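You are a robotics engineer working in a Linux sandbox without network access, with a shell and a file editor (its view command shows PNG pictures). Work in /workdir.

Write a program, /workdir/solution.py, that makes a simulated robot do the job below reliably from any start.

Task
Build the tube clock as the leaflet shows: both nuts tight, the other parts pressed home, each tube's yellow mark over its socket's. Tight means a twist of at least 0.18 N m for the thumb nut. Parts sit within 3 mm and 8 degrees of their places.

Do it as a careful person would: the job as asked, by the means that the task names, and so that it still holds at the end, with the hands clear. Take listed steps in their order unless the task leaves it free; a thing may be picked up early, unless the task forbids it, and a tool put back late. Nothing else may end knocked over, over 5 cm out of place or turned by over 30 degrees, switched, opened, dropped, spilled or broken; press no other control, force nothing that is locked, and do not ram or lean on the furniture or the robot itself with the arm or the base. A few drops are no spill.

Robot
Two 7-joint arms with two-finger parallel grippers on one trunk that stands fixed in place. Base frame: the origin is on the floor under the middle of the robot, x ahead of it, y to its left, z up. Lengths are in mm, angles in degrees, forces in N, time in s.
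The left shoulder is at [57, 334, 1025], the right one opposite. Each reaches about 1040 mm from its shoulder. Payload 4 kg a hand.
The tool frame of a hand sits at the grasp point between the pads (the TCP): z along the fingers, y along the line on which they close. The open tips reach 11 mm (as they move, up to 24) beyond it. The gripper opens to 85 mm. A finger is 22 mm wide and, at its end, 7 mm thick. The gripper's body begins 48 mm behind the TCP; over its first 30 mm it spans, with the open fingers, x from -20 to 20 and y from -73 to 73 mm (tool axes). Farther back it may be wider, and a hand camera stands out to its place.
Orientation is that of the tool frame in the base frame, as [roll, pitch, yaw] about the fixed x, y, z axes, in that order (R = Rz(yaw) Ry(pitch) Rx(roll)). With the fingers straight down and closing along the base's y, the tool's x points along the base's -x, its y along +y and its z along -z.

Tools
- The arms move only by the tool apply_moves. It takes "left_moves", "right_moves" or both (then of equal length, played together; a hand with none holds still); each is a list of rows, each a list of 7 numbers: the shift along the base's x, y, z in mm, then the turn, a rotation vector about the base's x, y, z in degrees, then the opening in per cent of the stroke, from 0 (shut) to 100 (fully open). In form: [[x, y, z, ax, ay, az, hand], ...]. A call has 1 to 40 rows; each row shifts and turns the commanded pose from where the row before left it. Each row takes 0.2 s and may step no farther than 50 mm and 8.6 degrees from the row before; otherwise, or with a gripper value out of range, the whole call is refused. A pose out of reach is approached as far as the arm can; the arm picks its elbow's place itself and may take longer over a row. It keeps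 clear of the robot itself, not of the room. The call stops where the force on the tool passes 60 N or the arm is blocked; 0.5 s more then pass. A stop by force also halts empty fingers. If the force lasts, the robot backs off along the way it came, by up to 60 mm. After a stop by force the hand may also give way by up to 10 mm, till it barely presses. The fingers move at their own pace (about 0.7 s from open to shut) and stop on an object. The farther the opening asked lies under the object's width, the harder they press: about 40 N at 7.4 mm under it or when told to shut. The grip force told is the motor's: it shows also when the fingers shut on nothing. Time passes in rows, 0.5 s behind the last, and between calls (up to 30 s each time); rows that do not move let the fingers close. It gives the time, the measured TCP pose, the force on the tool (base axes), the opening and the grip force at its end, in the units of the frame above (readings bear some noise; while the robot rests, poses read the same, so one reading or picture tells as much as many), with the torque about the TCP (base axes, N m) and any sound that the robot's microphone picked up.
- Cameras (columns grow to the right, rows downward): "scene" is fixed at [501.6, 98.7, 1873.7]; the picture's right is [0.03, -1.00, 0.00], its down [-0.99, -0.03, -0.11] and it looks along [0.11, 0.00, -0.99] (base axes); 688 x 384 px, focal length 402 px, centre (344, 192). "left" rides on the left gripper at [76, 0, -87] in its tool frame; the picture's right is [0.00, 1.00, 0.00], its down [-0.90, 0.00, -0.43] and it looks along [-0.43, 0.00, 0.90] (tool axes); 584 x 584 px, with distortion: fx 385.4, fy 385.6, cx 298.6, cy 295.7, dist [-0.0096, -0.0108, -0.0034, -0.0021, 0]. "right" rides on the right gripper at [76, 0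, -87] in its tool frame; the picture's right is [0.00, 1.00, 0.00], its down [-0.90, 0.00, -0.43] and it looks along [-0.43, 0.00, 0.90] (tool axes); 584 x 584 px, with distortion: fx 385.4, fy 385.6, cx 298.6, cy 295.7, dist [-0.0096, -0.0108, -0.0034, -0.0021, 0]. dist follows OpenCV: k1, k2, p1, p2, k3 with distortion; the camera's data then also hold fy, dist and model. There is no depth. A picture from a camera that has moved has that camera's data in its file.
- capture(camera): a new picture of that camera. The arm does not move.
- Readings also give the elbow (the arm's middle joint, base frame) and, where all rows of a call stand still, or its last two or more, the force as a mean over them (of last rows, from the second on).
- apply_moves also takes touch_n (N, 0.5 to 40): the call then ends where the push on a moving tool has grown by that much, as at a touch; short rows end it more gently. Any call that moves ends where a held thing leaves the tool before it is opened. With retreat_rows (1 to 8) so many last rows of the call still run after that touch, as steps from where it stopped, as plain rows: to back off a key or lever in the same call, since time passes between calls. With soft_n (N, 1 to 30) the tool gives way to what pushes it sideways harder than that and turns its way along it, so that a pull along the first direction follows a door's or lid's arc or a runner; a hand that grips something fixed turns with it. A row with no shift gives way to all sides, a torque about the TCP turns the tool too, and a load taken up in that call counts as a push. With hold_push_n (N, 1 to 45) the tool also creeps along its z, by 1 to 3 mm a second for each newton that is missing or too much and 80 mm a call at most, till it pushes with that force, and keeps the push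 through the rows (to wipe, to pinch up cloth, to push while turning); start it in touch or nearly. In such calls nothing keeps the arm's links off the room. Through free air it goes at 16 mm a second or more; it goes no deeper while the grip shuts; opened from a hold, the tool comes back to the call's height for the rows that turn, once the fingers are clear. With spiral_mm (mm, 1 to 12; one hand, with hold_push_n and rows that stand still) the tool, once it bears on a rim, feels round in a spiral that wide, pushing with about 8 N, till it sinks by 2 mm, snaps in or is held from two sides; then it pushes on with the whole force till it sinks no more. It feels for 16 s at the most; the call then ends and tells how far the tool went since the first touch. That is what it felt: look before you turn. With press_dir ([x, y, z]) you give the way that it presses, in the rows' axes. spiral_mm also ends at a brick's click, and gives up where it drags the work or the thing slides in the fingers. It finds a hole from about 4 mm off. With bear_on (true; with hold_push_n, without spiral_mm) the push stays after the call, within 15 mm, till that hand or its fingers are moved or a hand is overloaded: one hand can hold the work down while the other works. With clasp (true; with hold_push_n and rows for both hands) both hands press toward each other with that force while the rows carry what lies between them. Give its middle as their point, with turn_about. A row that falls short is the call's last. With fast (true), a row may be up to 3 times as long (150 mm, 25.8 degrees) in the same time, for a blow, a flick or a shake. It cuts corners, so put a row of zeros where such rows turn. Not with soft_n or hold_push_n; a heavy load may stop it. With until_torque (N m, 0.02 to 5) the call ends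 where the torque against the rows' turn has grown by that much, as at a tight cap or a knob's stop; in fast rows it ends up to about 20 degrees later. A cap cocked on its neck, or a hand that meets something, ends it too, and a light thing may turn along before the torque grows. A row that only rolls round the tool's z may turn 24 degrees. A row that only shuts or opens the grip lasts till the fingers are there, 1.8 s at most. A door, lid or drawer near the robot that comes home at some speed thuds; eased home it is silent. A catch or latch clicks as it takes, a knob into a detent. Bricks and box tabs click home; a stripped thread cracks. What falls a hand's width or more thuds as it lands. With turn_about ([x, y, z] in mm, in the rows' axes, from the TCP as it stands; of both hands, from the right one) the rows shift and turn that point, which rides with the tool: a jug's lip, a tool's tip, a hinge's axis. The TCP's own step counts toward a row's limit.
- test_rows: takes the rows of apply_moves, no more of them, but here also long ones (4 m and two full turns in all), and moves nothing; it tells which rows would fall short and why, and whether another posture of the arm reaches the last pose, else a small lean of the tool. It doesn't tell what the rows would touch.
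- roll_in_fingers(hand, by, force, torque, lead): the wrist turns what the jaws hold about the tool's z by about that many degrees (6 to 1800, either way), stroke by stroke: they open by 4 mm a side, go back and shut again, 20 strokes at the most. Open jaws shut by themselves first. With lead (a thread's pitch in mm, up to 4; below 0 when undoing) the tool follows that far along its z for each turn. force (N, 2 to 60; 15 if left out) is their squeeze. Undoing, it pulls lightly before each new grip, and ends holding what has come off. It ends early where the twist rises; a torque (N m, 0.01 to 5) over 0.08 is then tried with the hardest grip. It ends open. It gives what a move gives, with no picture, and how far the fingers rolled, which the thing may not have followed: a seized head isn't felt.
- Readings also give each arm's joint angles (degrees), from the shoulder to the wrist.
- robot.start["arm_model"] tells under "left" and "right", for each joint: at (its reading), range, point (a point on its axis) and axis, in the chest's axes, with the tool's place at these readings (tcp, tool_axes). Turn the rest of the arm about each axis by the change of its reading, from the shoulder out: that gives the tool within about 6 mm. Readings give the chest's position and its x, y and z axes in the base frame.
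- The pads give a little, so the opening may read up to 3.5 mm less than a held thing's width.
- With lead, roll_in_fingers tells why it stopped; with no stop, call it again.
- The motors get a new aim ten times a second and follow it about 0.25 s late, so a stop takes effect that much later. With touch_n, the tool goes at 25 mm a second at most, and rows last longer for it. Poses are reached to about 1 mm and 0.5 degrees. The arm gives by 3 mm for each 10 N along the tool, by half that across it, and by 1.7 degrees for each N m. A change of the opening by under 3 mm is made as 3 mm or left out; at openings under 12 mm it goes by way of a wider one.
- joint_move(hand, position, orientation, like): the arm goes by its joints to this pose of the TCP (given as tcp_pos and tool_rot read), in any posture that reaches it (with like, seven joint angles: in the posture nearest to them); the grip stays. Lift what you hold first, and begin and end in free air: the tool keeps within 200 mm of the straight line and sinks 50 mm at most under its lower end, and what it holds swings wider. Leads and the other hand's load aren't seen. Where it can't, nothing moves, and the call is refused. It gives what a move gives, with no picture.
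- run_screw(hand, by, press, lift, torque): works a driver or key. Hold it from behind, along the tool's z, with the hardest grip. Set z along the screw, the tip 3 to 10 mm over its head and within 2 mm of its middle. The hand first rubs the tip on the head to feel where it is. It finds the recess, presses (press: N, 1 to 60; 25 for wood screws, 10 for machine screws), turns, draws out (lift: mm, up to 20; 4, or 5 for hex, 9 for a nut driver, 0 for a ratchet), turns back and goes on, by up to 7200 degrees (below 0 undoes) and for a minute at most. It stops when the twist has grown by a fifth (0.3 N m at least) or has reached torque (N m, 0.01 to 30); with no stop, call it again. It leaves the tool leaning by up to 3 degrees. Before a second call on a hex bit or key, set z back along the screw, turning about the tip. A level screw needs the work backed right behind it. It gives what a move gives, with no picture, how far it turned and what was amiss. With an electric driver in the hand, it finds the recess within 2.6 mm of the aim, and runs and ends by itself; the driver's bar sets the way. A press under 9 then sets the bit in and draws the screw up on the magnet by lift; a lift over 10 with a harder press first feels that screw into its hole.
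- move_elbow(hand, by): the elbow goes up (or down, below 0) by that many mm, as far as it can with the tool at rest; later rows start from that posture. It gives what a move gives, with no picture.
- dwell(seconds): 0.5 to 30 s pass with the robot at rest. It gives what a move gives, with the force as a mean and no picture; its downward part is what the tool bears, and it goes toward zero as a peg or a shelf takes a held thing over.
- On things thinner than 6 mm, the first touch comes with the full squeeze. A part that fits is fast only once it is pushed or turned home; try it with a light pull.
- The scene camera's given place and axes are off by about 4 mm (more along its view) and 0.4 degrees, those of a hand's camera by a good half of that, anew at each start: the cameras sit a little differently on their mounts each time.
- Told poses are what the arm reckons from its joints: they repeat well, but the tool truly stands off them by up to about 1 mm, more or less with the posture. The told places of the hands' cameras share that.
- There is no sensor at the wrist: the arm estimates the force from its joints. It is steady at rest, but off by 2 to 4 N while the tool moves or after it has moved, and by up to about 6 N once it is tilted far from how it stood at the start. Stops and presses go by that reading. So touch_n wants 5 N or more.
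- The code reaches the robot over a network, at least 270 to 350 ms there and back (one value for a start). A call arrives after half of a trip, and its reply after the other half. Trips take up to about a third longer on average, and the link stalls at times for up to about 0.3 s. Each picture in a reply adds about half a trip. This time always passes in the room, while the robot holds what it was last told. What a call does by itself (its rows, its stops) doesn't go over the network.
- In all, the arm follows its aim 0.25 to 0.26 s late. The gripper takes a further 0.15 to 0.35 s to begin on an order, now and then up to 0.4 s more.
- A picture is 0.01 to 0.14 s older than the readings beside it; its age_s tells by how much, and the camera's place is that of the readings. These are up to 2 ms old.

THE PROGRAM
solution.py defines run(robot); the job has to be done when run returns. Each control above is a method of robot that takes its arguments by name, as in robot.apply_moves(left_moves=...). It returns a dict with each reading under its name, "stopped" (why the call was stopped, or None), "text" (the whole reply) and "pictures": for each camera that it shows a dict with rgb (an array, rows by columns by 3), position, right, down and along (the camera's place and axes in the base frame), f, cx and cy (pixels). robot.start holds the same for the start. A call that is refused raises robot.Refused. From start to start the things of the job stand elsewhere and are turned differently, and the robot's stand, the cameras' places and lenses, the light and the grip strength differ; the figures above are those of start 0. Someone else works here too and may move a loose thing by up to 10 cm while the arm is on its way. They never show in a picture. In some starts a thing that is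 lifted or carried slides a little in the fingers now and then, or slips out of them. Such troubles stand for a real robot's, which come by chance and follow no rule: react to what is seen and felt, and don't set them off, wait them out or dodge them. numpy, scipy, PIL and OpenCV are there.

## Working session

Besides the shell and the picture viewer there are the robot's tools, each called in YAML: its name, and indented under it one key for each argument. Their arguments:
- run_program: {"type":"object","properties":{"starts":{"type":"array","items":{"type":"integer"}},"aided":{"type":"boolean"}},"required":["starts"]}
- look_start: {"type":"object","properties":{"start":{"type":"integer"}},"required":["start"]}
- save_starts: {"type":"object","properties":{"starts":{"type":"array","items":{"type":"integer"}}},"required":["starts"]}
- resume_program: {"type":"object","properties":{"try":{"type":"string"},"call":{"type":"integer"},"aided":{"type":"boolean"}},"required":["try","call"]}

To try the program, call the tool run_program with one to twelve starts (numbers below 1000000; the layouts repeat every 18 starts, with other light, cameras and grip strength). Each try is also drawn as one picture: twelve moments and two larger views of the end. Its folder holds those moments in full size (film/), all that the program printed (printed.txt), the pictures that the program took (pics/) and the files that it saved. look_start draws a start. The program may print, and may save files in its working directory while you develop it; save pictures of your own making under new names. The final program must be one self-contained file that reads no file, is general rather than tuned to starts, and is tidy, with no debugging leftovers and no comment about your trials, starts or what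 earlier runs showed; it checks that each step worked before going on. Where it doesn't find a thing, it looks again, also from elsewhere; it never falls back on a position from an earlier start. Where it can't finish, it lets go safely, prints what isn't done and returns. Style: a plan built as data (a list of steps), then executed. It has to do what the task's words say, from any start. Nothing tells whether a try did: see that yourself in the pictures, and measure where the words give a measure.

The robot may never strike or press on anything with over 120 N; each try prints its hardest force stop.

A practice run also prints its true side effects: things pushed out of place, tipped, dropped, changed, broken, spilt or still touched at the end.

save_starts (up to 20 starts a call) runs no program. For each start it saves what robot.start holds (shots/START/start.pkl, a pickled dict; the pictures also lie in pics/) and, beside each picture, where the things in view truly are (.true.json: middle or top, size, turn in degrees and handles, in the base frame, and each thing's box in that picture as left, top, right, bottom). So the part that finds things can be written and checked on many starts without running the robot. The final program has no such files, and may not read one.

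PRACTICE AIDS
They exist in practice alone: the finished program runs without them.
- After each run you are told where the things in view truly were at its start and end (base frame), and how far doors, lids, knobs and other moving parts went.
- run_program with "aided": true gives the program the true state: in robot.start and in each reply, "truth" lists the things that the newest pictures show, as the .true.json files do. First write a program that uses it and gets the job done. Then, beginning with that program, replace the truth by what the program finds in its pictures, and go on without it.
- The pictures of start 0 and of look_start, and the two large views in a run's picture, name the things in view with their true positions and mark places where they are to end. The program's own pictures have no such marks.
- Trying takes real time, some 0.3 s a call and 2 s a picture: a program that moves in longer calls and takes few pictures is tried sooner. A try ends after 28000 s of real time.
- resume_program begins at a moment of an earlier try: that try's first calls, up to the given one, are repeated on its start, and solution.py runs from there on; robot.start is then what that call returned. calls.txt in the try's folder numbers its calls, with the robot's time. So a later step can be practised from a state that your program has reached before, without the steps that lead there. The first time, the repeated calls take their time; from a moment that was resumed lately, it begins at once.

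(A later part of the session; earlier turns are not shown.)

run_program:
  starts: [3,22,8,10,13,14,15,18,23,6,27,11]
  aided: true

```text
start 3: the program ran to its end; ended at 480 s after 213 calls; force stops 0; side effects: nx cover is still touched; picture: runs/026_start3/film.png
truly, at the start (base frame, mm): cover plate middle [767.0, -270.0, 776.0], turned -90.0 degrees; driver module middle [848.0, -15.0, 757.0], turned -80.0 degrees; timer module middle [696.0, -165.0, 769.0], turned 124.0 degrees; power module middle [577.0, -350.0, 773.0], turned 145.0 degrees; thumb nut middle [658.0, -251.0, 769.0], turned -67.0 degrees; setting knob middle [604.0, -9.0, 770.0], turned -114.0 degrees; colon lamp middle [612.0, 214.0, 793.0], turned -90.0 degrees; thumb nut middle [612.0, -164.0, 769.0], turned 162.0 degrees; setting knob middle [600.0, -120.0, 770.0], turned -131.0 degrees; colon lamp middle [682.0, 214.0, 793.0], turned -90.0 degrees; number tube middle [710.0, 421.0, 768.0], turned 66.0 degrees; number tube middle [822.0, 133.0, 768.0], turned 22.0 degrees; number tube middle [573.0, 156.0, 772.0], turned 27.0 degrees; number tube middle [738.0, 240.0, 772.0], turned -66.0 degrees; number tube middle [622.0, 44.0, 772.0], turned -44.0 degrees; number tube middle [584.0, 399.0, 772.0], turned 105.0 degrees
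truly, at the end (base frame, mm): cover plate middle [731.0, 1.0, 851.0], turned -90.0 degrees; driver module middle [848.0, -15.0, 757.0], turned -80.0 degrees; timer module middle [739.0, 0.0, 802.0], turned -90.0 degrees; setting knob middle [604.0, -9.0, 770.0], turned -114.0 degrees; thumb nut middle [612.0, -164.0, 769.0], turned 162.0 degrees; setting knob middle [600.0, -120.0, 770.0], turned -131.0 degrees; colon lamp middle [682.0, 214.0, 793.0], turned -90.0 degrees; number tube middle [710.0, 421.0, 767.0], turned 66.0 degrees; number tube middle [822.0, 133.0, 768.0], turned 22.0 degrees; number tube middle [573.0, 156.0, 772.0], turned 27.0 degrees; number tube middle [738.0, 240.0, 772.0], turned -66.0 degrees; number tube middle [623.0, 44.0, 772.0], turned -44.0 degrees; number tube middle [584.0, 399.0, 772.0], turned 105.0 degrees; clock base middle [712.0, 0.0, 799.0], turned -90.0 degrees; project board middle [682.0, 0.0, 762.0], turned -90.0 degrees; rechargeable battery middle [837.0, 179.0, 778.0], turned 95.0 degrees
truly, parts that move: blue press top turns from 0 (shut) to 20 (open) degrees: 0 at the start, 0 to 0 on the way, 0 at the end
["driver module Abort('troubles')", "cover plate Abort('troubles')", "FINISH Trouble('there is no place to lay the plate down')", "FINISH Trouble('there is no place to lay the plate down')"] real 1681

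start 22: the program did not end by itself; ended at 51 s after 31 calls; force stops 0; side effects: none; picture: runs/026_start22/film.png
truly, at the start (base frame, mm): cover plate middle [667.0, -270.0, 776.0], turned -90.0 degrees; driver module middle [490.0, -19.0, 770.0], turned -77.0 degrees; timer module middle [469.0, -190.0, 769.0], turned -66.0 degrees; power module middle [475.0, -142.0, 773.0], turned -83.0 degrees; thumb nut middle [462.0, 73.0, 769.0], turned -18.0 degrees; setting knob middle [560.0, -226.0, 770.0], turned -90.0 degrees; colon lamp middle [512.0, 214.0, 793.0], turned -90.0 degrees; thumb nut middle [502.0, -367.0, 769.0], turned 109.0 degrees; setting knob middle [453.0, -357.0, 770.0], turned -66.0 degrees; colon lamp middle [582.0, 214.0, 793.0], turned -90.0 degrees; number tube middle [547.0, 365.0, 772.0], turned -10.0 degrees; number tube middle [661.0, 161.0, 772.0], turned -115.0 degrees; number tube middle [810.0, -27.0, 760.0], turned 159.0 degrees; number tube middle [660.0, 379.0, 772.0], turned -49.0 degrees; number tube middle [513.0, 131.0, 772.0], turned 57.0 degrees; number tube middle [461.0, 321.0, 771.0], turned -61.0 degrees
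truly, at the end (base frame, mm): cover plate middle [667.0, -270.0, 776.0], turned -90.0 degrees; driver module middle [490.0, -19.0, 770.0], turned -77.0 degrees; timer module middle [469.0, -190.0, 769.0], turned -66.0 degrees; power module middle [475.0, -142.0, 773.0], turned -83.0 degrees; thumb nut middle [462.0, 73.0, 769.0], turned -18.0 degrees; setting knob middle [560.0, -226.0, 770.0], turned -90.0 degrees; thumb nut middle [502.0, -367.0, 769.0], turned 109.0 degrees; setting knob middle [453.0, -357.0, 770.0], turned -66.0 degrees; number tube middle [547.0, 365.0, 772.0], turned -10.0 degrees; number tube middle [661.0, 161.0, 772.0], turned -115.0 degrees; number tube middle [810.0, -27.0, 760.0], turned 159.0 degrees; number tube middle [660.0, 379.0, 772.0], turned -49.0 degrees; number tube middle [513.0, 131.0, 772.0], turned 57.0 degrees; number tube middle [461.0, 321.0, 771.0], turned -61.0 degrees; soldering iron middle [780.0, 563.0, 795.0], turned -155.0 degrees; iron rest middle [780.0, 552.0, 780.0], turned -90.0 degrees
truly, parts that move: blue press top turns from 0 (shut) to 20 (open) degrees: 0 at the start, 0 to 0 on the way, 0 at the end

start 8: the program ran to its end; ended at 685 s after 225 calls; force stops 0; side effects: nx nut1 is still touched; picture: runs/026_start8/film.png
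truly, at the start (base frame, mm): cover plate middle [717.0, -220.0, 776.0], turned -90.0 degrees; driver module middle [513.0, 51.0, 770.0], turned -34.0 degrees; timer module middle [539.0, -49.0, 769.0], turned 59.0 degrees; power module middle [647.0, -155.0, 773.0], turned 81.0 degrees; thumb nut middle [771.0, 10.0, 762.0], turned -22.0 degrees; setting knob middle [667.0, -358.0, 770.0], turned 82.0 degrees; colon lamp middle [562.0, 264.0, 793.0], turned -90.0 degrees; thumb nut middle [548.0, -246.0, 769.0], turned 167.0 degrees; setting knob middle [513.0, -328.0, 770.0], turned -94.0 degrees; colon lamp middle [632.0, 264.0, 793.0], turned -90.0 degrees; number tube middle [702.0, 236.0, 772.0], turned -58.0 degrees; number tube middle [697.0, 401.0, 772.0], turned 116.0 degrees; number tube middle [687.0, 341.0, 772.0], turned -129.0 degrees; number tube middle [571.0, 141.0, 772.0], turned -134.0 degrees; number tube middle [652.0, 213.0, 772.0], turned -61.0 degrees; number tube middle [754.0, 93.0, 772.0], turned -99.0 degrees
truly, at the end (base frame, mm): cover plate middle [689.0, 51.0, 822.0], turned -90.0 degrees; thumb nut middle [772.0, 11.0, 792.0], turned -21.0 degrees; setting knob middle [667.0, -358.0, 770.0], turned 82.0 degrees; colon lamp middle [562.0, 264.0, 793.0], turned -90.0 degrees; thumb nut middle [689.0, 158.0, 832.0], turned 27.0 degrees; colon lamp middle [632.0, 264.0, 793.0], turned -90.0 degrees; number tube middle [701.0, 235.0, 772.0], turned -139.0 degrees; number tube middle [696.0, 401.0, 772.0], turned -163.0 degrees; number tube middle [686.0, 342.0, 772.0], turned 150.0 degrees; number tube middle [570.0, 143.0, 772.0], turned 143.0 degrees; number tube middle [651.0, 212.0, 772.0], turned -142.0 degrees; number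 tube middle [753.0, 93.0, 772.0], turned 180.0 degrees; clock base middle [662.0, 50.0, 799.0], turned -90.0 degrees; large steel washer middle [878.0, -51.0, 752.0], turned -90.0 degrees; project board middle [632.0, 50.0, 762.0], turned -90.0 degrees; rechargeable battery middle [787.0, 229.0, 778.0], turned 95.0 degrees
truly, parts that move: blue press top turns from 0 (shut) to 20 (open) degrees: 0 at the start, 0 to 0 on the way, 0 at the end
["thumb nut 2 Abort('troubles')", "FINISH Trouble('there is no place to lay the nut down')", "FINISH Trouble('there is no place to lay the nut down')"] real 2100

start 10: the program ran to its end; ended at 792 s after 361 calls; force stops 0; side effects: none; picture: runs/026_start10/film.png
truly, at the start (base frame, mm): cover plate middle [767.0, -220.0, 776.0], turned -90.0 degrees; driver module middle [810.0, 47.0, 770.0], turned 104.0 degrees; timer module middle [563.0, -18.0, 769.0], turned 162.0 degrees; power module middle [558.0, -286.0, 773.0], turned -67.0 degrees; thumb nut middle [697.0, -273.0, 769.0], turned 64.0 degrees; setting knob middle [701.0, -397.0, 758.0], turned 11.0 degrees; colon lamp middle [612.0, 264.0, 793.0], turned -90.0 degrees; thumb nut middle [822.0, -35.0, 762.0], turned -72.0 degrees; setting knob middle [617.0, -310.0, 770.0], turned -31.0 degrees; colon lamp middle [682.0, 264.0, 793.0], turned -90.0 degrees; number tube middle [597.0, 183.0, 772.0], turned -107.0 degrees; number tube middle [654.0, 346.0, 772.0], turned -15.0 degrees; number tube middle [578.0, 434.0, 772.0], turned 142.0 degrees; number tube middle [759.0, 492.0, 760.0], turned -118.0 degrees; number tube middle [711.0, 327.0, 772.0], turned 173.0 degrees; number tube middle [680.0, 216.0, 772.0],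 turned -111.0 degrees
truly, at the end (base frame, mm): cover plate middle [717.0, 48.0, 822.0], turned -90.0 degrees; thumb nut middle [697.0, -273.0, 769.0], turned 64.0 degrees; setting knob middle [701.0, -397.0, 758.0], turned 11.0 degrees; colon lamp middle [612.0, 264.0, 793.0], turned -90.0 degrees; thumb nut middle [822.0, -35.0, 761.0], turned -72.0 degrees; setting knob middle [617.0, -310.0, 770.0], turned -31.0 degrees; colon lamp middle [682.0, 264.0, 793.0], turned -90.0 degrees; number tube middle [597.0, 183.0, 772.0], turned -107.0 degrees; number tube middle [655.0, 346.0, 772.0], turned -3.0 degrees; number tube middle [578.0, 434.0, 772.0], turned 142.0 degrees; number tube middle [759.0, 492.0, 760.0], turned -118.0 degrees; number tube middle [711.0, 327.0, 772.0], turned 173.0 degrees; number tube middle [680.0, 216.0, 772.0], turned -111.0 degrees; blue press top middle [681.0, -443.0, 850.0], turned to 0.0 degrees (shut 0.0, open 20.0); gel bottle cap middle [681.0, -443.0, 836.0], turned 154.0 degrees; hand gel bottle middle [681.0, -443.0, 794.0], turned 154.0 degrees
truly, parts that move: blue press top turns from 0 (shut) to 20 (open) degrees: 0 at the start, 0 to 0 on the way, 0 at the end
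["cover plate Abort('troubles')"] real 2115

start 13: the program ran to its end; ended at 1944 s after 655 calls; force stops 0; side effects: none; picture: runs/026_start13/film.png
truly, at the start (base frame, mm): cover plate middle [717.0, -220.0, 776.0], turned -90.0 degrees; driver module middle [769.0, -51.0, 767.0], turned 35.0 degrees; timer module middle [533.0, -139.0, 769.0], turned 117.0 degrees; power module middle [514.0, -375.0, 767.0], turned 82.0 degrees; thumb nut middle [547.0, 5.0, 769.0], turned -144.0 degrees; setting knob middle [622.0, -180.0, 770.0], turned -172.0 degrees; colon lamp middle [562.0, 264.0, 793.0], turned -90.0 degrees; thumb nut middle [750.0, 33.0, 769.0], turned -150.0 degrees; setting knob middle [659.0, -316.0, 770.0], turned 38.0 degrees; colon lamp middle [632.0, 264.0, 793.0], turned -90.0 degrees; number tube middle [692.0, 445.0, 772.0], turned -53.0 degrees; number tube middle [691.0, 223.0, 772.0], turned -180.0 degrees; number tube middle [592.0, 388.0, 772.0], turned 0.0 degrees; number tube middle [735.0, 318.0, 772.0], turned 106.0 degrees; number tube middle [519.0, 77.0, 772.0], turned -179.0 degrees; number tube middle [700.0, 341.0, 772.0], turned 91.0 degrees
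truly, at the end (base frame, mm): cover plate middle [688.0, 50.0, 822.0], turned -90.0 degrees; driver module middle [689.0, 113.0, 802.0], turned -90.0 degrees; timer module middle [689.0, 50.0, 802.0], turned -90.0 degrees; power module middle [689.0, -13.0, 805.0], turned -90.0 degrees; thumb nut middle [689.0, 158.0, 832.0], turned 114.0 degrees; setting knob middle [689.0, 81.0, 835.0], turned 155.0 degrees; colon lamp middle [632.0, 6.0, 821.0], turned -125.0 degrees; thumb nut middle [689.0, -58.0, 832.0], turned -56.0 degrees; setting knob middle [689.0, 19.0, 835.0], turned 70.0 degrees; colon lamp middle [632.0, 94.0, 821.0], turned -137.0 degrees; number tube middle [632.0, 124.0, 829.0], turned -94.0 degrees; number tube middle [632.0, 65.0, 829.0], turned -90.0 degrees; number tube middle [632.0, -52.0, 829.0], turned -91.0 degrees; number tube middle [632.0, -23.0, 829.0], turned -87.0 degrees; number tube middle [632.0, 153.0, 829.0], turned -89.0 degrees; number tube middle [632.0, 36.0, 829.0], turned -88.0 degrees
ALL real 4383

start 14: the program ran to its end; ended at 328 s after 159 calls; force stops 0; side effects: none; picture: runs/026_start14/film.png
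truly, at the start (base frame, mm): cover plate middle [717.0, -270.0, 776.0], turned -90.0 degrees; driver module middle [540.0, -200.0, 770.0], turned 9.0 degrees; timer module middle [530.0, -63.0, 769.0], turned 13.0 degrees; power module middle [650.0, -207.0, 773.0], turned -128.0 degrees; thumb nut middle [575.0, -156.0, 769.0], turned 0.0 degrees; setting knob middle [564.0, -409.0, 770.0], turned 15.0 degrees; colon lamp middle [562.0, 214.0, 793.0], turned -90.0 degrees; thumb nut middle [520.0, -291.0, 769.0], turned 166.0 degrees; setting knob middle [514.0, -366.0, 770.0], turned 99.0 degrees; colon lamp middle [632.0, 214.0, 793.0], turned -90.0 degrees; number tube middle [711.0, 162.0, 772.0], turned 175.0 degrees; number tube middle [730.0, 317.0, 772.0], turned -38.0 degrees; number tube middle [557.0, 143.0, 772.0], turned -179.0 degrees; number tube middle [598.0, 323.0, 772.0], turned 159.0 degrees; number tube middle [709.0, 241.0, 772.0], turned -73.0 degrees; number tube middle [580.0, 369.0, 784.0], turned -84.0 degrees
truly, at the end (base frame, mm): cover plate middle [717.0, -270.0, 776.0], turned -90.0 degrees; driver module middle [689.0, 63.0, 802.0], turned -90.0 degrees; timer module middle [689.0, 0.0, 802.0], turned -89.0 degrees; power module middle [689.0, -63.0, 805.0], turned -90.0 degrees; thumb nut middle [575.0, -156.0, 769.0], turned 0.0 degrees; setting knob middle [564.0, -409.0, 770.0], turned 15.0 degrees; colon lamp middle [562.0, 214.0, 793.0], turned -90.0 degrees; thumb nut middle [520.0, -291.0, 769.0], turned 166.0 degrees; setting knob middle [514.0, -366.0, 770.0], turned 99.0 degrees; colon lamp middle [632.0, 214.0, 793.0], turned -90.0 degrees; number tube middle [710.0, 162.0, 772.0], turned -173.0 degrees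; number tube middle [730.0, 317.0, 772.0], turned -38.0 degrees; number tube middle [557.0, 143.0, 772.0], turned -179.0 degrees; number tube middle [598.0, 323.0, 772.0], turned 159.0 degrees; number tube middle [709.0, 241.0, 772.0], turned -73.0 degrees; number tube middle [580.0, 369.0, 783.0], turned -84.0 degrees
["cover plate Abort('troubles')"] real 1386

start 15: the program ran to its end; ended at 2143 s after 737 calls; force stops 0; side effects: none; picture: runs/026_start15/film.png
truly, at the start (base frame, mm): cover plate middle [717.0, -170.0, 776.0], turned -90.0 degrees; driver module middle [557.0, -278.0, 770.0], turned -1.0 degrees; timer module middle [662.0, -161.0, 769.0], turned 15.0 degrees; power module middle [603.0, -247.0, 773.0], turned 0.0 degrees; thumb nut middle [614.0, -154.0, 769.0], turned -107.0 degrees; setting knob middle [568.0, 6.0, 770.0], turned 174.0 degrees; colon lamp middle [562.0, 314.0, 793.0], turned -90.0 degrees; thumb nut middle [774.0, 103.0, 759.0], turned -67.0 degrees; setting knob middle [531.0, -192.0, 770.0], turned 37.0 degrees; colon lamp middle [632.0, 314.0, 793.0], turned -90.0 degrees; number tube middle [518.0, 396.0, 772.0], turned -128.0 degrees; number tube middle [693.0, 484.0, 772.0], turned -109.0 degrees; number tube middle [748.0, 388.0, 772.0], turned 106.0 degrees; number tube middle [571.0, 245.0, 772.0], turned -57.0 degrees; number tube middle [667.0, 317.0, 772.0], turned -11.0 degrees; number tube middle [648.0, 262.0, 772.0], turned -99.0 degrees
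truly, at the end (base frame, mm): cover plate middle [690.0, 100.0, 822.0], turned -90.0 degrees; timer module middle [689.0, 100.0, 802.0], turned -90.0 degrees; thumb nut middle [689.0, 208.0, 832.0], turned -174.0 degrees; setting knob middle [689.0, 69.0, 835.0], turned -175.0 degrees; colon lamp middle [632.0, 56.0, 821.0], turned 14.0 degrees; thumb nut middle [689.0, -8.0, 832.0], turned -167.0 degrees; setting knob middle [689.0, 131.0, 835.0], turned 103.0 degrees; number tube middle [632.0, 173.0, 829.0], turned -91.0 degrees; number tube middle [632.0, 202.0, 829.0], turned -88.0 degrees; number tube middle [632.0, 114.0, 829.0], turned -90.0 degrees; number tube middle [632.0, 85.0, 829.0], turned -88.0 degrees; number tube middle [632.0, 26.0, 829.0], turned -90.0 degrees; number tube middle [632.0, -3.0, 829.0], turned -88.0 degrees; blue press top middle [631.0, -393.0, 850.0], turned to 0.0 degrees (shut 0.0, open 20.0); gel bottle cap middle [631.0, -393.0, 836.0], turned 154.0 degrees; hand gel bottle middle [631.0, -393.0, 794.0], turned 154.0 degrees
truly, parts that move: blue press top turns from 0 (shut) to 20 (open) degrees: 0 at the start, 0 to 0 on the way, 0 at the end
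ALL real 4669

start 18: the program ran to its end; ended at 1977 s after 641 calls; force stops 0; side effects: none; picture: runs/026_start18/film.png
truly, at the start (base frame, mm): cover plate middle [717.0, -220.0, 776.0], turned -90.0 degrees; driver module middle [610.0, -171.0, 770.0], turned -132.0 degrees; timer module middle [796.0, -26.0, 757.0], turned 5.0 degrees; power module middle [535.0, -155.0, 773.0], turned 156.0 degrees; thumb nut middle [544.0, -87.0, 769.0], turned 25.0 degrees; setting knob middle [532.0, -237.0, 770.0], turned 96.0 degrees; colon lamp middle [562.0, 264.0, 793.0], turned -90.0 degrees; thumb nut middle [660.0, -343.0, 769.0], turned 175.0 degrees; setting knob middle [593.0, -112.0, 770.0], turned 140.0 degrees; colon lamp middle [632.0, 264.0, 793.0], turned -90.0 degrees; number tube middle [554.0, 185.0, 772.0], turned -118.0 degrees; number tube middle [674.0, 384.0, 772.0], turned -175.0 degrees; number tube middle [733.0, 382.0, 772.0], turned -148.0 degrees; number tube middle [749.0, 223.0, 772.0], turned 175.0 degrees; number tube middle [632.0, 529.0, 760.0], turned 58.0 degrees; number tube middle [791.0, 180.0, 766.0], turned -3.0 degrees
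truly, at the end (base frame, mm): cover plate middle [689.0, 50.0, 822.0], turned -90.0 degrees; driver module middle [689.0, 113.0, 802.0], turned -90.0 degrees; timer module middle [689.0, 50.0, 802.0], turned -90.0 degrees; power module middle [689.0, -13.0, 805.0], turned -90.0 degrees; thumb nut middle [689.0, 158.0, 832.0], turned -12.0 degrees; setting knob middle [689.0, 19.0, 835.0], turned -147.0 degrees; colon lamp middle [632.0, 94.0, 821.0], turned 57.0 degrees; thumb nut middle [689.0, -58.0, 832.0], turned -110.0 degrees; setting knob middle [689.0, 81.0, 835.0], turned 32.0 degrees; colon lamp middle [632.0, 6.0, 821.0], turned 24.0 degrees; number tube middle [632.0, 153.0, 829.0], turned -90.0 degrees; number tube middle [632.0, 65.0, 829.0], turned -92.0 degrees; number tube middle [632.0, 36.0, 829.0], turned -91.0 degrees; number tube middle [632.0, -52.0, 829.0], turned -91.0 degrees; number tube middle [632.0, 124.0, 829.0], turned -91.0 degrees; number tube middle [632.0, -23.0, 829.0], turned -87.0 degrees
ALL real 4374

start 23: the program ran to its end; ended at 1286 s after 630 calls; force stops 0; side effects: none; picture: runs/026_start23/film.png
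truly, at the start (base frame, mm): cover plate middle [767.0, -220.0, 776.0], turned -90.0 degrees; driver module middle [583.0, -3.0, 770.0], turned 46.0 degrees; timer module middle [674.0, -140.0, 769.0], turned -106.0 degrees; power module middle [655.0, -384.0, 759.0], turned 25.0 degrees; thumb nut middle [560.0, -274.0, 769.0], turned -137.0 degrees; setting knob middle [636.0, -261.0, 770.0], turned 140.0 degrees; colon lamp middle [612.0, 264.0, 793.0], turned -90.0 degrees; thumb nut middle [574.0, -155.0, 769.0], turned 26.0 degrees; setting knob middle [626.0, -187.0, 770.0], turned 70.0 degrees; colon lamp middle [682.0, 264.0, 793.0], turned -90.0 degrees; number tube middle [790.0, 305.0, 772.0], turned -149.0 degrees; number tube middle [715.0, 296.0, 772.0], turned 3.0 degrees; number tube middle [822.0, 196.0, 767.0], turned -8.0 degrees; number tube middle [740.0, 238.0, 772.0], turned 5.0 degrees; number tube middle [584.0, 136.0, 772.0], turned -105.0 degrees; number tube middle [809.0, 476.0, 766.0], turned 39.0 degrees
truly, at the end (base frame, mm): cover plate middle [717.0, 47.0, 822.0], turned -91.0 degrees; thumb nut middle [671.0, -139.0, 769.0], turned -141.0 degrees; setting knob middle [636.0, -261.0, 770.0], turned 140.0 degrees; colon lamp middle [612.0, 264.0, 793.0], turned -90.0 degrees; thumb nut middle [574.0, -155.0, 769.0], turned 26.0 degrees; setting knob middle [626.0, -187.0, 770.0], turned 70.0 degrees; colon lamp middle [682.0, 264.0, 793.0], turned -90.0 degrees; number tube middle [790.0, 305.0, 772.0], turned -149.0 degrees; number tube middle [715.0, 296.0, 772.0], turned 3.0 degrees; number tube middle [823.0, 196.0, 767.0], turned -17.0 degrees; number tube middle [740.0, 238.0, 772.0], turned 5.0 degrees; number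 tube middle [584.0, 136.0, 772.0], turned -105.0 degrees; number tube middle [809.0, 476.0, 766.0], turned 38.0 degrees; blue press top middle [681.0, -443.0, 850.0], turned to 0.0 degrees (shut 0.0, open 20.0); gel bottle cap middle [681.0, -443.0, 836.0], turned 154.0 degrees; hand gel bottle middle [681.0, -443.0, 794.0], turned 154.0 degrees
truly, parts that move: blue press top turns from 0 (shut) to 20 (open) degrees: 0 at the start, 0 to 0 on the way, 0 at the end
["thumb nut 1 Abort('troubles')", "FINISH Trouble('the right arm was stopped on its way: stopped in row 1 (right"] real 3083

start 6: the program did not end by itself; ended at 63 s after 32 calls; force stops 0; side effects: none; picture: runs/026_start6/film.png
truly, at the start (base frame, mm): cover plate middle [717.0, -220.0, 776.0], turned -90.0 degrees; driver module middle [756.0, 90.0, 770.0], turned 37.0 degrees; timer module middle [759.0, -2.0, 769.0], turned 38.0 degrees; power module middle [633.0, -357.0, 773.0], turned -67.0 degrees; thumb nut middle [528.0, 28.0, 769.0], turned -67.0 degrees; setting knob middle [525.0, -73.0, 770.0], turned 165.0 degrees; colon lamp middle [562.0, 264.0, 793.0], turned -90.0 degrees; thumb nut middle [505.0, -194.0, 769.0], turned 4.0 degrees; setting knob middle [589.0, -112.0, 770.0], turned -102.0 degrees; colon lamp middle [632.0, 264.0, 793.0], turned -90.0 degrees; number tube middle [594.0, 375.0, 772.0], turned -170.0 degrees; number tube middle [731.0, 275.0, 772.0], turned -128.0 degrees; number tube middle [512.0, 384.0, 772.0], turned -171.0 degrees; number tube middle [708.0, 352.0, 772.0], turned 74.0 degrees; number tube middle [575.0, 145.0, 772.0], turned -22.0 degrees; number tube middle [668.0, 340.0, 772.0], turned -163.0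 degrees
truly, at the end (base frame, mm): cover plate middle [717.0, -220.0, 776.0], turned -90.0 degrees; driver module middle [756.0, 90.0, 770.0], turned 37.0 degrees; timer module middle [759.0, -2.0, 769.0], turned 38.0 degrees; power module middle [633.0, -357.0, 773.0], turned -67.0 degrees; thumb nut middle [528.0, 28.0, 769.0], turned -67.0 degrees; setting knob middle [525.0, -73.0, 770.0], turned 165.0 degrees; colon lamp middle [562.0, 264.0, 793.0], turned -90.0 degrees; thumb nut middle [505.0, -194.0, 769.0], turned 4.0 degrees; setting knob middle [589.0, -112.0, 770.0], turned -102.0 degrees; number tube middle [594.0, 375.0, 772.0], turned -170.0 degrees; number tube middle [731.0, 275.0, 772.0], turned -128.0 degrees; number tube middle [512.0, 384.0, 772.0], turned -171.0 degrees; number tube middle [708.0, 352.0, 772.0], turned 74.0 degrees; number tube middle [575.0, 145.0, 772.0], turned -22.0 degrees; number tube middle [668.0, 340.0, 772.0], turned -163.0 degrees; soldering iron middle [830.0, 613.0, 795.0], turned -155.0 degrees
truly, parts that move: blue press top turns from 0 (shut) to 20 (open) degrees: 0 at the start, 0 to 0 on the way, 0 at the end

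start 27: the program ran to its end; ended at 1928 s after 649 calls; force stops 0; side effects: none; picture: runs/026_start27/film.png
truly, at the start (base frame, mm): cover plate middle [717.0, -170.0, 776.0], turned -90.0 degrees; driver module middle [531.0, 11.0, 770.0], turned 160.0 degrees; timer module middle [609.0, -331.0, 757.0], turned -168.0 degrees; power module middle [653.0, -276.0, 773.0], turned -18.0 degrees; thumb nut middle [557.0, 159.0, 769.0], turned -138.0 degrees; setting knob middle [596.0, -283.0, 770.0], turned 86.0 degrees; colon lamp middle [562.0, 314.0, 793.0], turned -90.0 degrees; thumb nut middle [511.0, -159.0, 769.0], turned -18.0 degrees; setting knob middle [544.0, -218.0, 770.0], turned -158.0 degrees; colon lamp middle [632.0, 314.0, 793.0], turned -90.0 degrees; number tube middle [598.0, 405.0, 772.0], turned -88.0 degrees; number tube middle [703.0, 351.0, 772.0], turned 120.0 degrees; number tube middle [668.0, 383.0, 772.0], turned -31.0 degrees; number tube middle [723.0, 303.0, 772.0], turned 1.0 degrees; number tube middle [568.0, 114.0, 772.0], turned 131.0 degrees; number tube middle [551.0, 269.0, 772.0], turned -150.0 degrees
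truly, at the end (base frame, mm): cover plate middle [690.0, 101.0, 822.0], turned -90.0 degrees; driver module middle [689.0, 163.0, 802.0], turned -90.0 degrees; timer module middle [689.0, 100.0, 802.0], turned -90.0 degrees; power module middle [689.0, 37.0, 805.0], turned -90.0 degrees; thumb nut middle [689.0, -8.0, 832.0], turned -71.0 degrees; setting knob middle [689.0, 69.0, 835.0], turned -96.0 degrees; colon lamp middle [632.0, 56.0, 821.0], turned 15.0 degrees; thumb nut middle [689.0, 208.0, 832.0], turned 133.0 degrees; setting knob middle [689.0, 131.0, 835.0], turned -74.0 degrees; colon lamp middle [632.0, 144.0, 821.0], turned -73.0 degrees; number tube middle [632.0, -2.0, 829.0], turned -90.0 degrees; number tube middle [632.0, 86.0, 829.0], turned -90.0 degrees; number tube middle [632.0, 203.0, 829.0], turned -89.0 degrees; number tube middle [632.0, 115.0, 829.0], turned -88.0 degrees; number tube middle [632.0, 27.0, 829.0], turned -90.0 degrees; number tube middle [632.0, 174.0, 829.0], turned -87.0 degrees
truly, parts that move: blue press top turns from 0 (shut) to 20 (open) degrees: 0 at the start, 0 to 0 on the way, 0 at the end
ALL real 4509

start 11: the program ran to its end; ended at 2095 s after 716 calls; force stops 0; side effects: none; picture: runs/026_start11/film.png
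truly, at the start (base frame, mm): cover plate middle [667.0, -170.0, 776.0], turned -90.0 degrees; driver module middle [516.0, -244.0, 770.0], turned 175.0 degrees; timer module middle [609.0, -307.0, 769.0], turned -39.0 degrees; power module middle [543.0, -345.0, 760.0], turned 152.0 degrees; thumb nut middle [574.0, -68.0, 769.0], turned 57.0 degrees; setting knob middle [582.0, -191.0, 770.0], turned -34.0 degrees; colon lamp middle [512.0, 314.0, 793.0], turned -90.0 degrees; thumb nut middle [493.0, -7.0, 769.0], turned 104.0 degrees; setting knob middle [598.0, -242.0, 770.0], turned 9.0 degrees; colon lamp middle [582.0, 314.0, 793.0], turned -90.0 degrees; number tube middle [667.0, 485.0, 772.0], turned -109.0 degrees; number tube middle [680.0, 333.0, 772.0], turned -118.0 degrees; number tube middle [476.0, 409.0, 772.0], turned 174.0 degrees; number tube middle [484.0, 160.0, 772.0], turned -16.0 degrees; number tube middle [536.0, 544.0, 762.0], turned -3.0 degrees; number tube middle [665.0, 431.0, 772.0], turned -15.0 degrees
truly, at the end (base frame, mm): cover plate middle [639.0, 99.0, 822.0], turned -90.0 degrees; timer module middle [639.0, 100.0, 802.0], turned -90.0 degrees; power module middle [523.0, -143.0, 773.0], turned 45.0 degrees; thumb nut middle [640.0, -8.0, 832.0], turned 59.0 degrees; setting knob middle [639.0, 131.0, 835.0], turned 67.0 degrees; colon lamp middle [582.0, 56.0, 821.0], turned -85.0 degrees; thumb nut middle [639.0, 208.0, 832.0], turned -158.0 degrees; setting knob middle [639.0, 69.0, 835.0], turned 177.0 degrees; colon lamp middle [582.0, 144.0, 821.0], turned 173.0 degrees; number tube middle [582.0, 114.0, 829.0], turned -91.0 degrees; number tube middle [583.0, 26.0, 829.0], turned -86.0 degrees; number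 tube middle [583.0, -3.0, 829.0], turned -86.0 degrees; number tube middle [582.0, 202.0, 829.0], turned -89.0 degrees; number tube middle [582.0, 85.0, 829.0], turned -88.0 degrees; number tube middle [582.0, 173.0, 829.0], turned -90.0 degrees; blue press top middle [581.0, -393.0, 850.0], turned to 0.0 degrees (shut 0.0, open 20.0)
truly, parts that move: blue press top turns from 0 (shut) to 20 (open) degrees: 0 at the start, 0 to 0 on the way, 0 at the end
["power module Abort('troubles')"] real 4665
```

```bash
cd /workdir; ls; ls dev dev/src; wc -l dev/src/*
```

```text
dev
pics
runs
shots
solution.py
start0
states
dev:
__pycache__
all.sh
ba.py
brief.sh
exp.py
lib.py
m.py
show.py
src
src_026
src_old1
src_old2
stub.py
t_base1.py
t_base2.py
t_base3.py
t_base4.py
t_hard.py
t_post.py
t_spin.py
t_spin2.py
t_spin3.py
t_vant.py
test_find.py
test_route.py
test_stock.py
troubles.sh
view_fail.py
x.py

dev/src:
0_head.py
a_geo.py
b_shapes.py
c_view.py
d_fit.py
d_look.py
e_kit.py
f_arm.py
g_find.py
h_plan.py
h_steps.py
i_world.py
j_job.py
    12 dev/src/0_head.py
    76 dev/src/a_geo.py
    93 dev/src/b_shapes.py
    87 dev/src/c_view.py
   103 dev/src/d_fit.py
   150 dev/src/d_look.py
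    87 dev/src/e_kit.py
   183 dev/src/f_arm.py
   267 dev/src/g_find.py
   369 dev/src/h_plan.py
    12 dev/src/h_steps.py
   111 dev/src/i_world.py
   508 dev/src/j_job.py
  2058 total
```

```bash
cd /workdir; cat dev/troubles.sh; cat dev/brief.sh; bash dev/troubles.sh 026 | cut -c1-260 | head -120
```

```text
# troubles.sh RUN: troubles per try
for d in $(ls -d runs/$1_start* | sort -V); do echo "-- $d grip $(grep -oE ' w [0-9.]+ [0-9]{2} ' $d/log.txt | awk '{print $3}' | sort | uniq -c | sort -rn | head -1 | awk '{print $2}')"; awk '/^[0-9]+ /{n=$1} /^  # [a-z ]+( [0-9])?: /{sub(/^  # /,""); if($0==last){c++} else {if(last)printf "%s%s\n",(c?" x" c+1:""),""; printf "  %s %s",n,substr($0,1,90); c=0}; last=$0} END{if(last)print (c?" x" c+1:"")}' $d/log.txt; done
# brief.sh RUN [from-pattern] [to-pattern]: log without plain moves
awk -v a="${2:-== state}" -v b="${3:-ZZZZ}" '$0~a{on=1} on&&$0~b{exit} on' runs/$1*/log.txt | grep -v -E '^[0-9]+ apply [lr] \[' | cut -c1-${W:-190}
-- runs/026_start3 grip 39
  37 driver module: the driver lies where the fingers can't get at it x4
  208 cover plate: the plate doesn't go in
  210 cover plate: there is no way to seat the plate from this hold x3
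-- runs/026_start6 grip 
-- runs/026_start8 grip 28
  220 thumb nut 2: there is no way to seat the nut from this hold x4
-- runs/026_start10 grip 23
  331 cover plate: the plate isn't in its place
  344 cover plate: the plate lies where the fingers can't get at it x3
-- runs/026_start11 grip 28
  45 driver module: the driver has shifted in the fingers x2
  163 power module: the power has shifted in the fingers x4
  637 tube 6: the tube isn't where it was x2
-- runs/026_start13 grip 41
-- runs/026_start14 grip 27
  34 driver module: the driver isn't where it was
  123 cover plate: the plate isn't where it was x4
-- runs/026_start15 grip 31
  533 tube 3: the tube has shifted in the fingers
-- runs/026_start18 grip 25
-- runs/026_start22 grip 
-- runs/026_start23 grip 44
  225 power module: no hold was found in which to seat the power
  401 thumb nut 1: no hold was found in which to seat the nut
  442 thumb nut 1: the nut isn't in the right hand as it should be
  570 thumb nut 1: no hold was found in which to seat the nut
  628 thumb nut 1: the nut isn't in the right hand as it should be
-- runs/026_start27 grip 36
```

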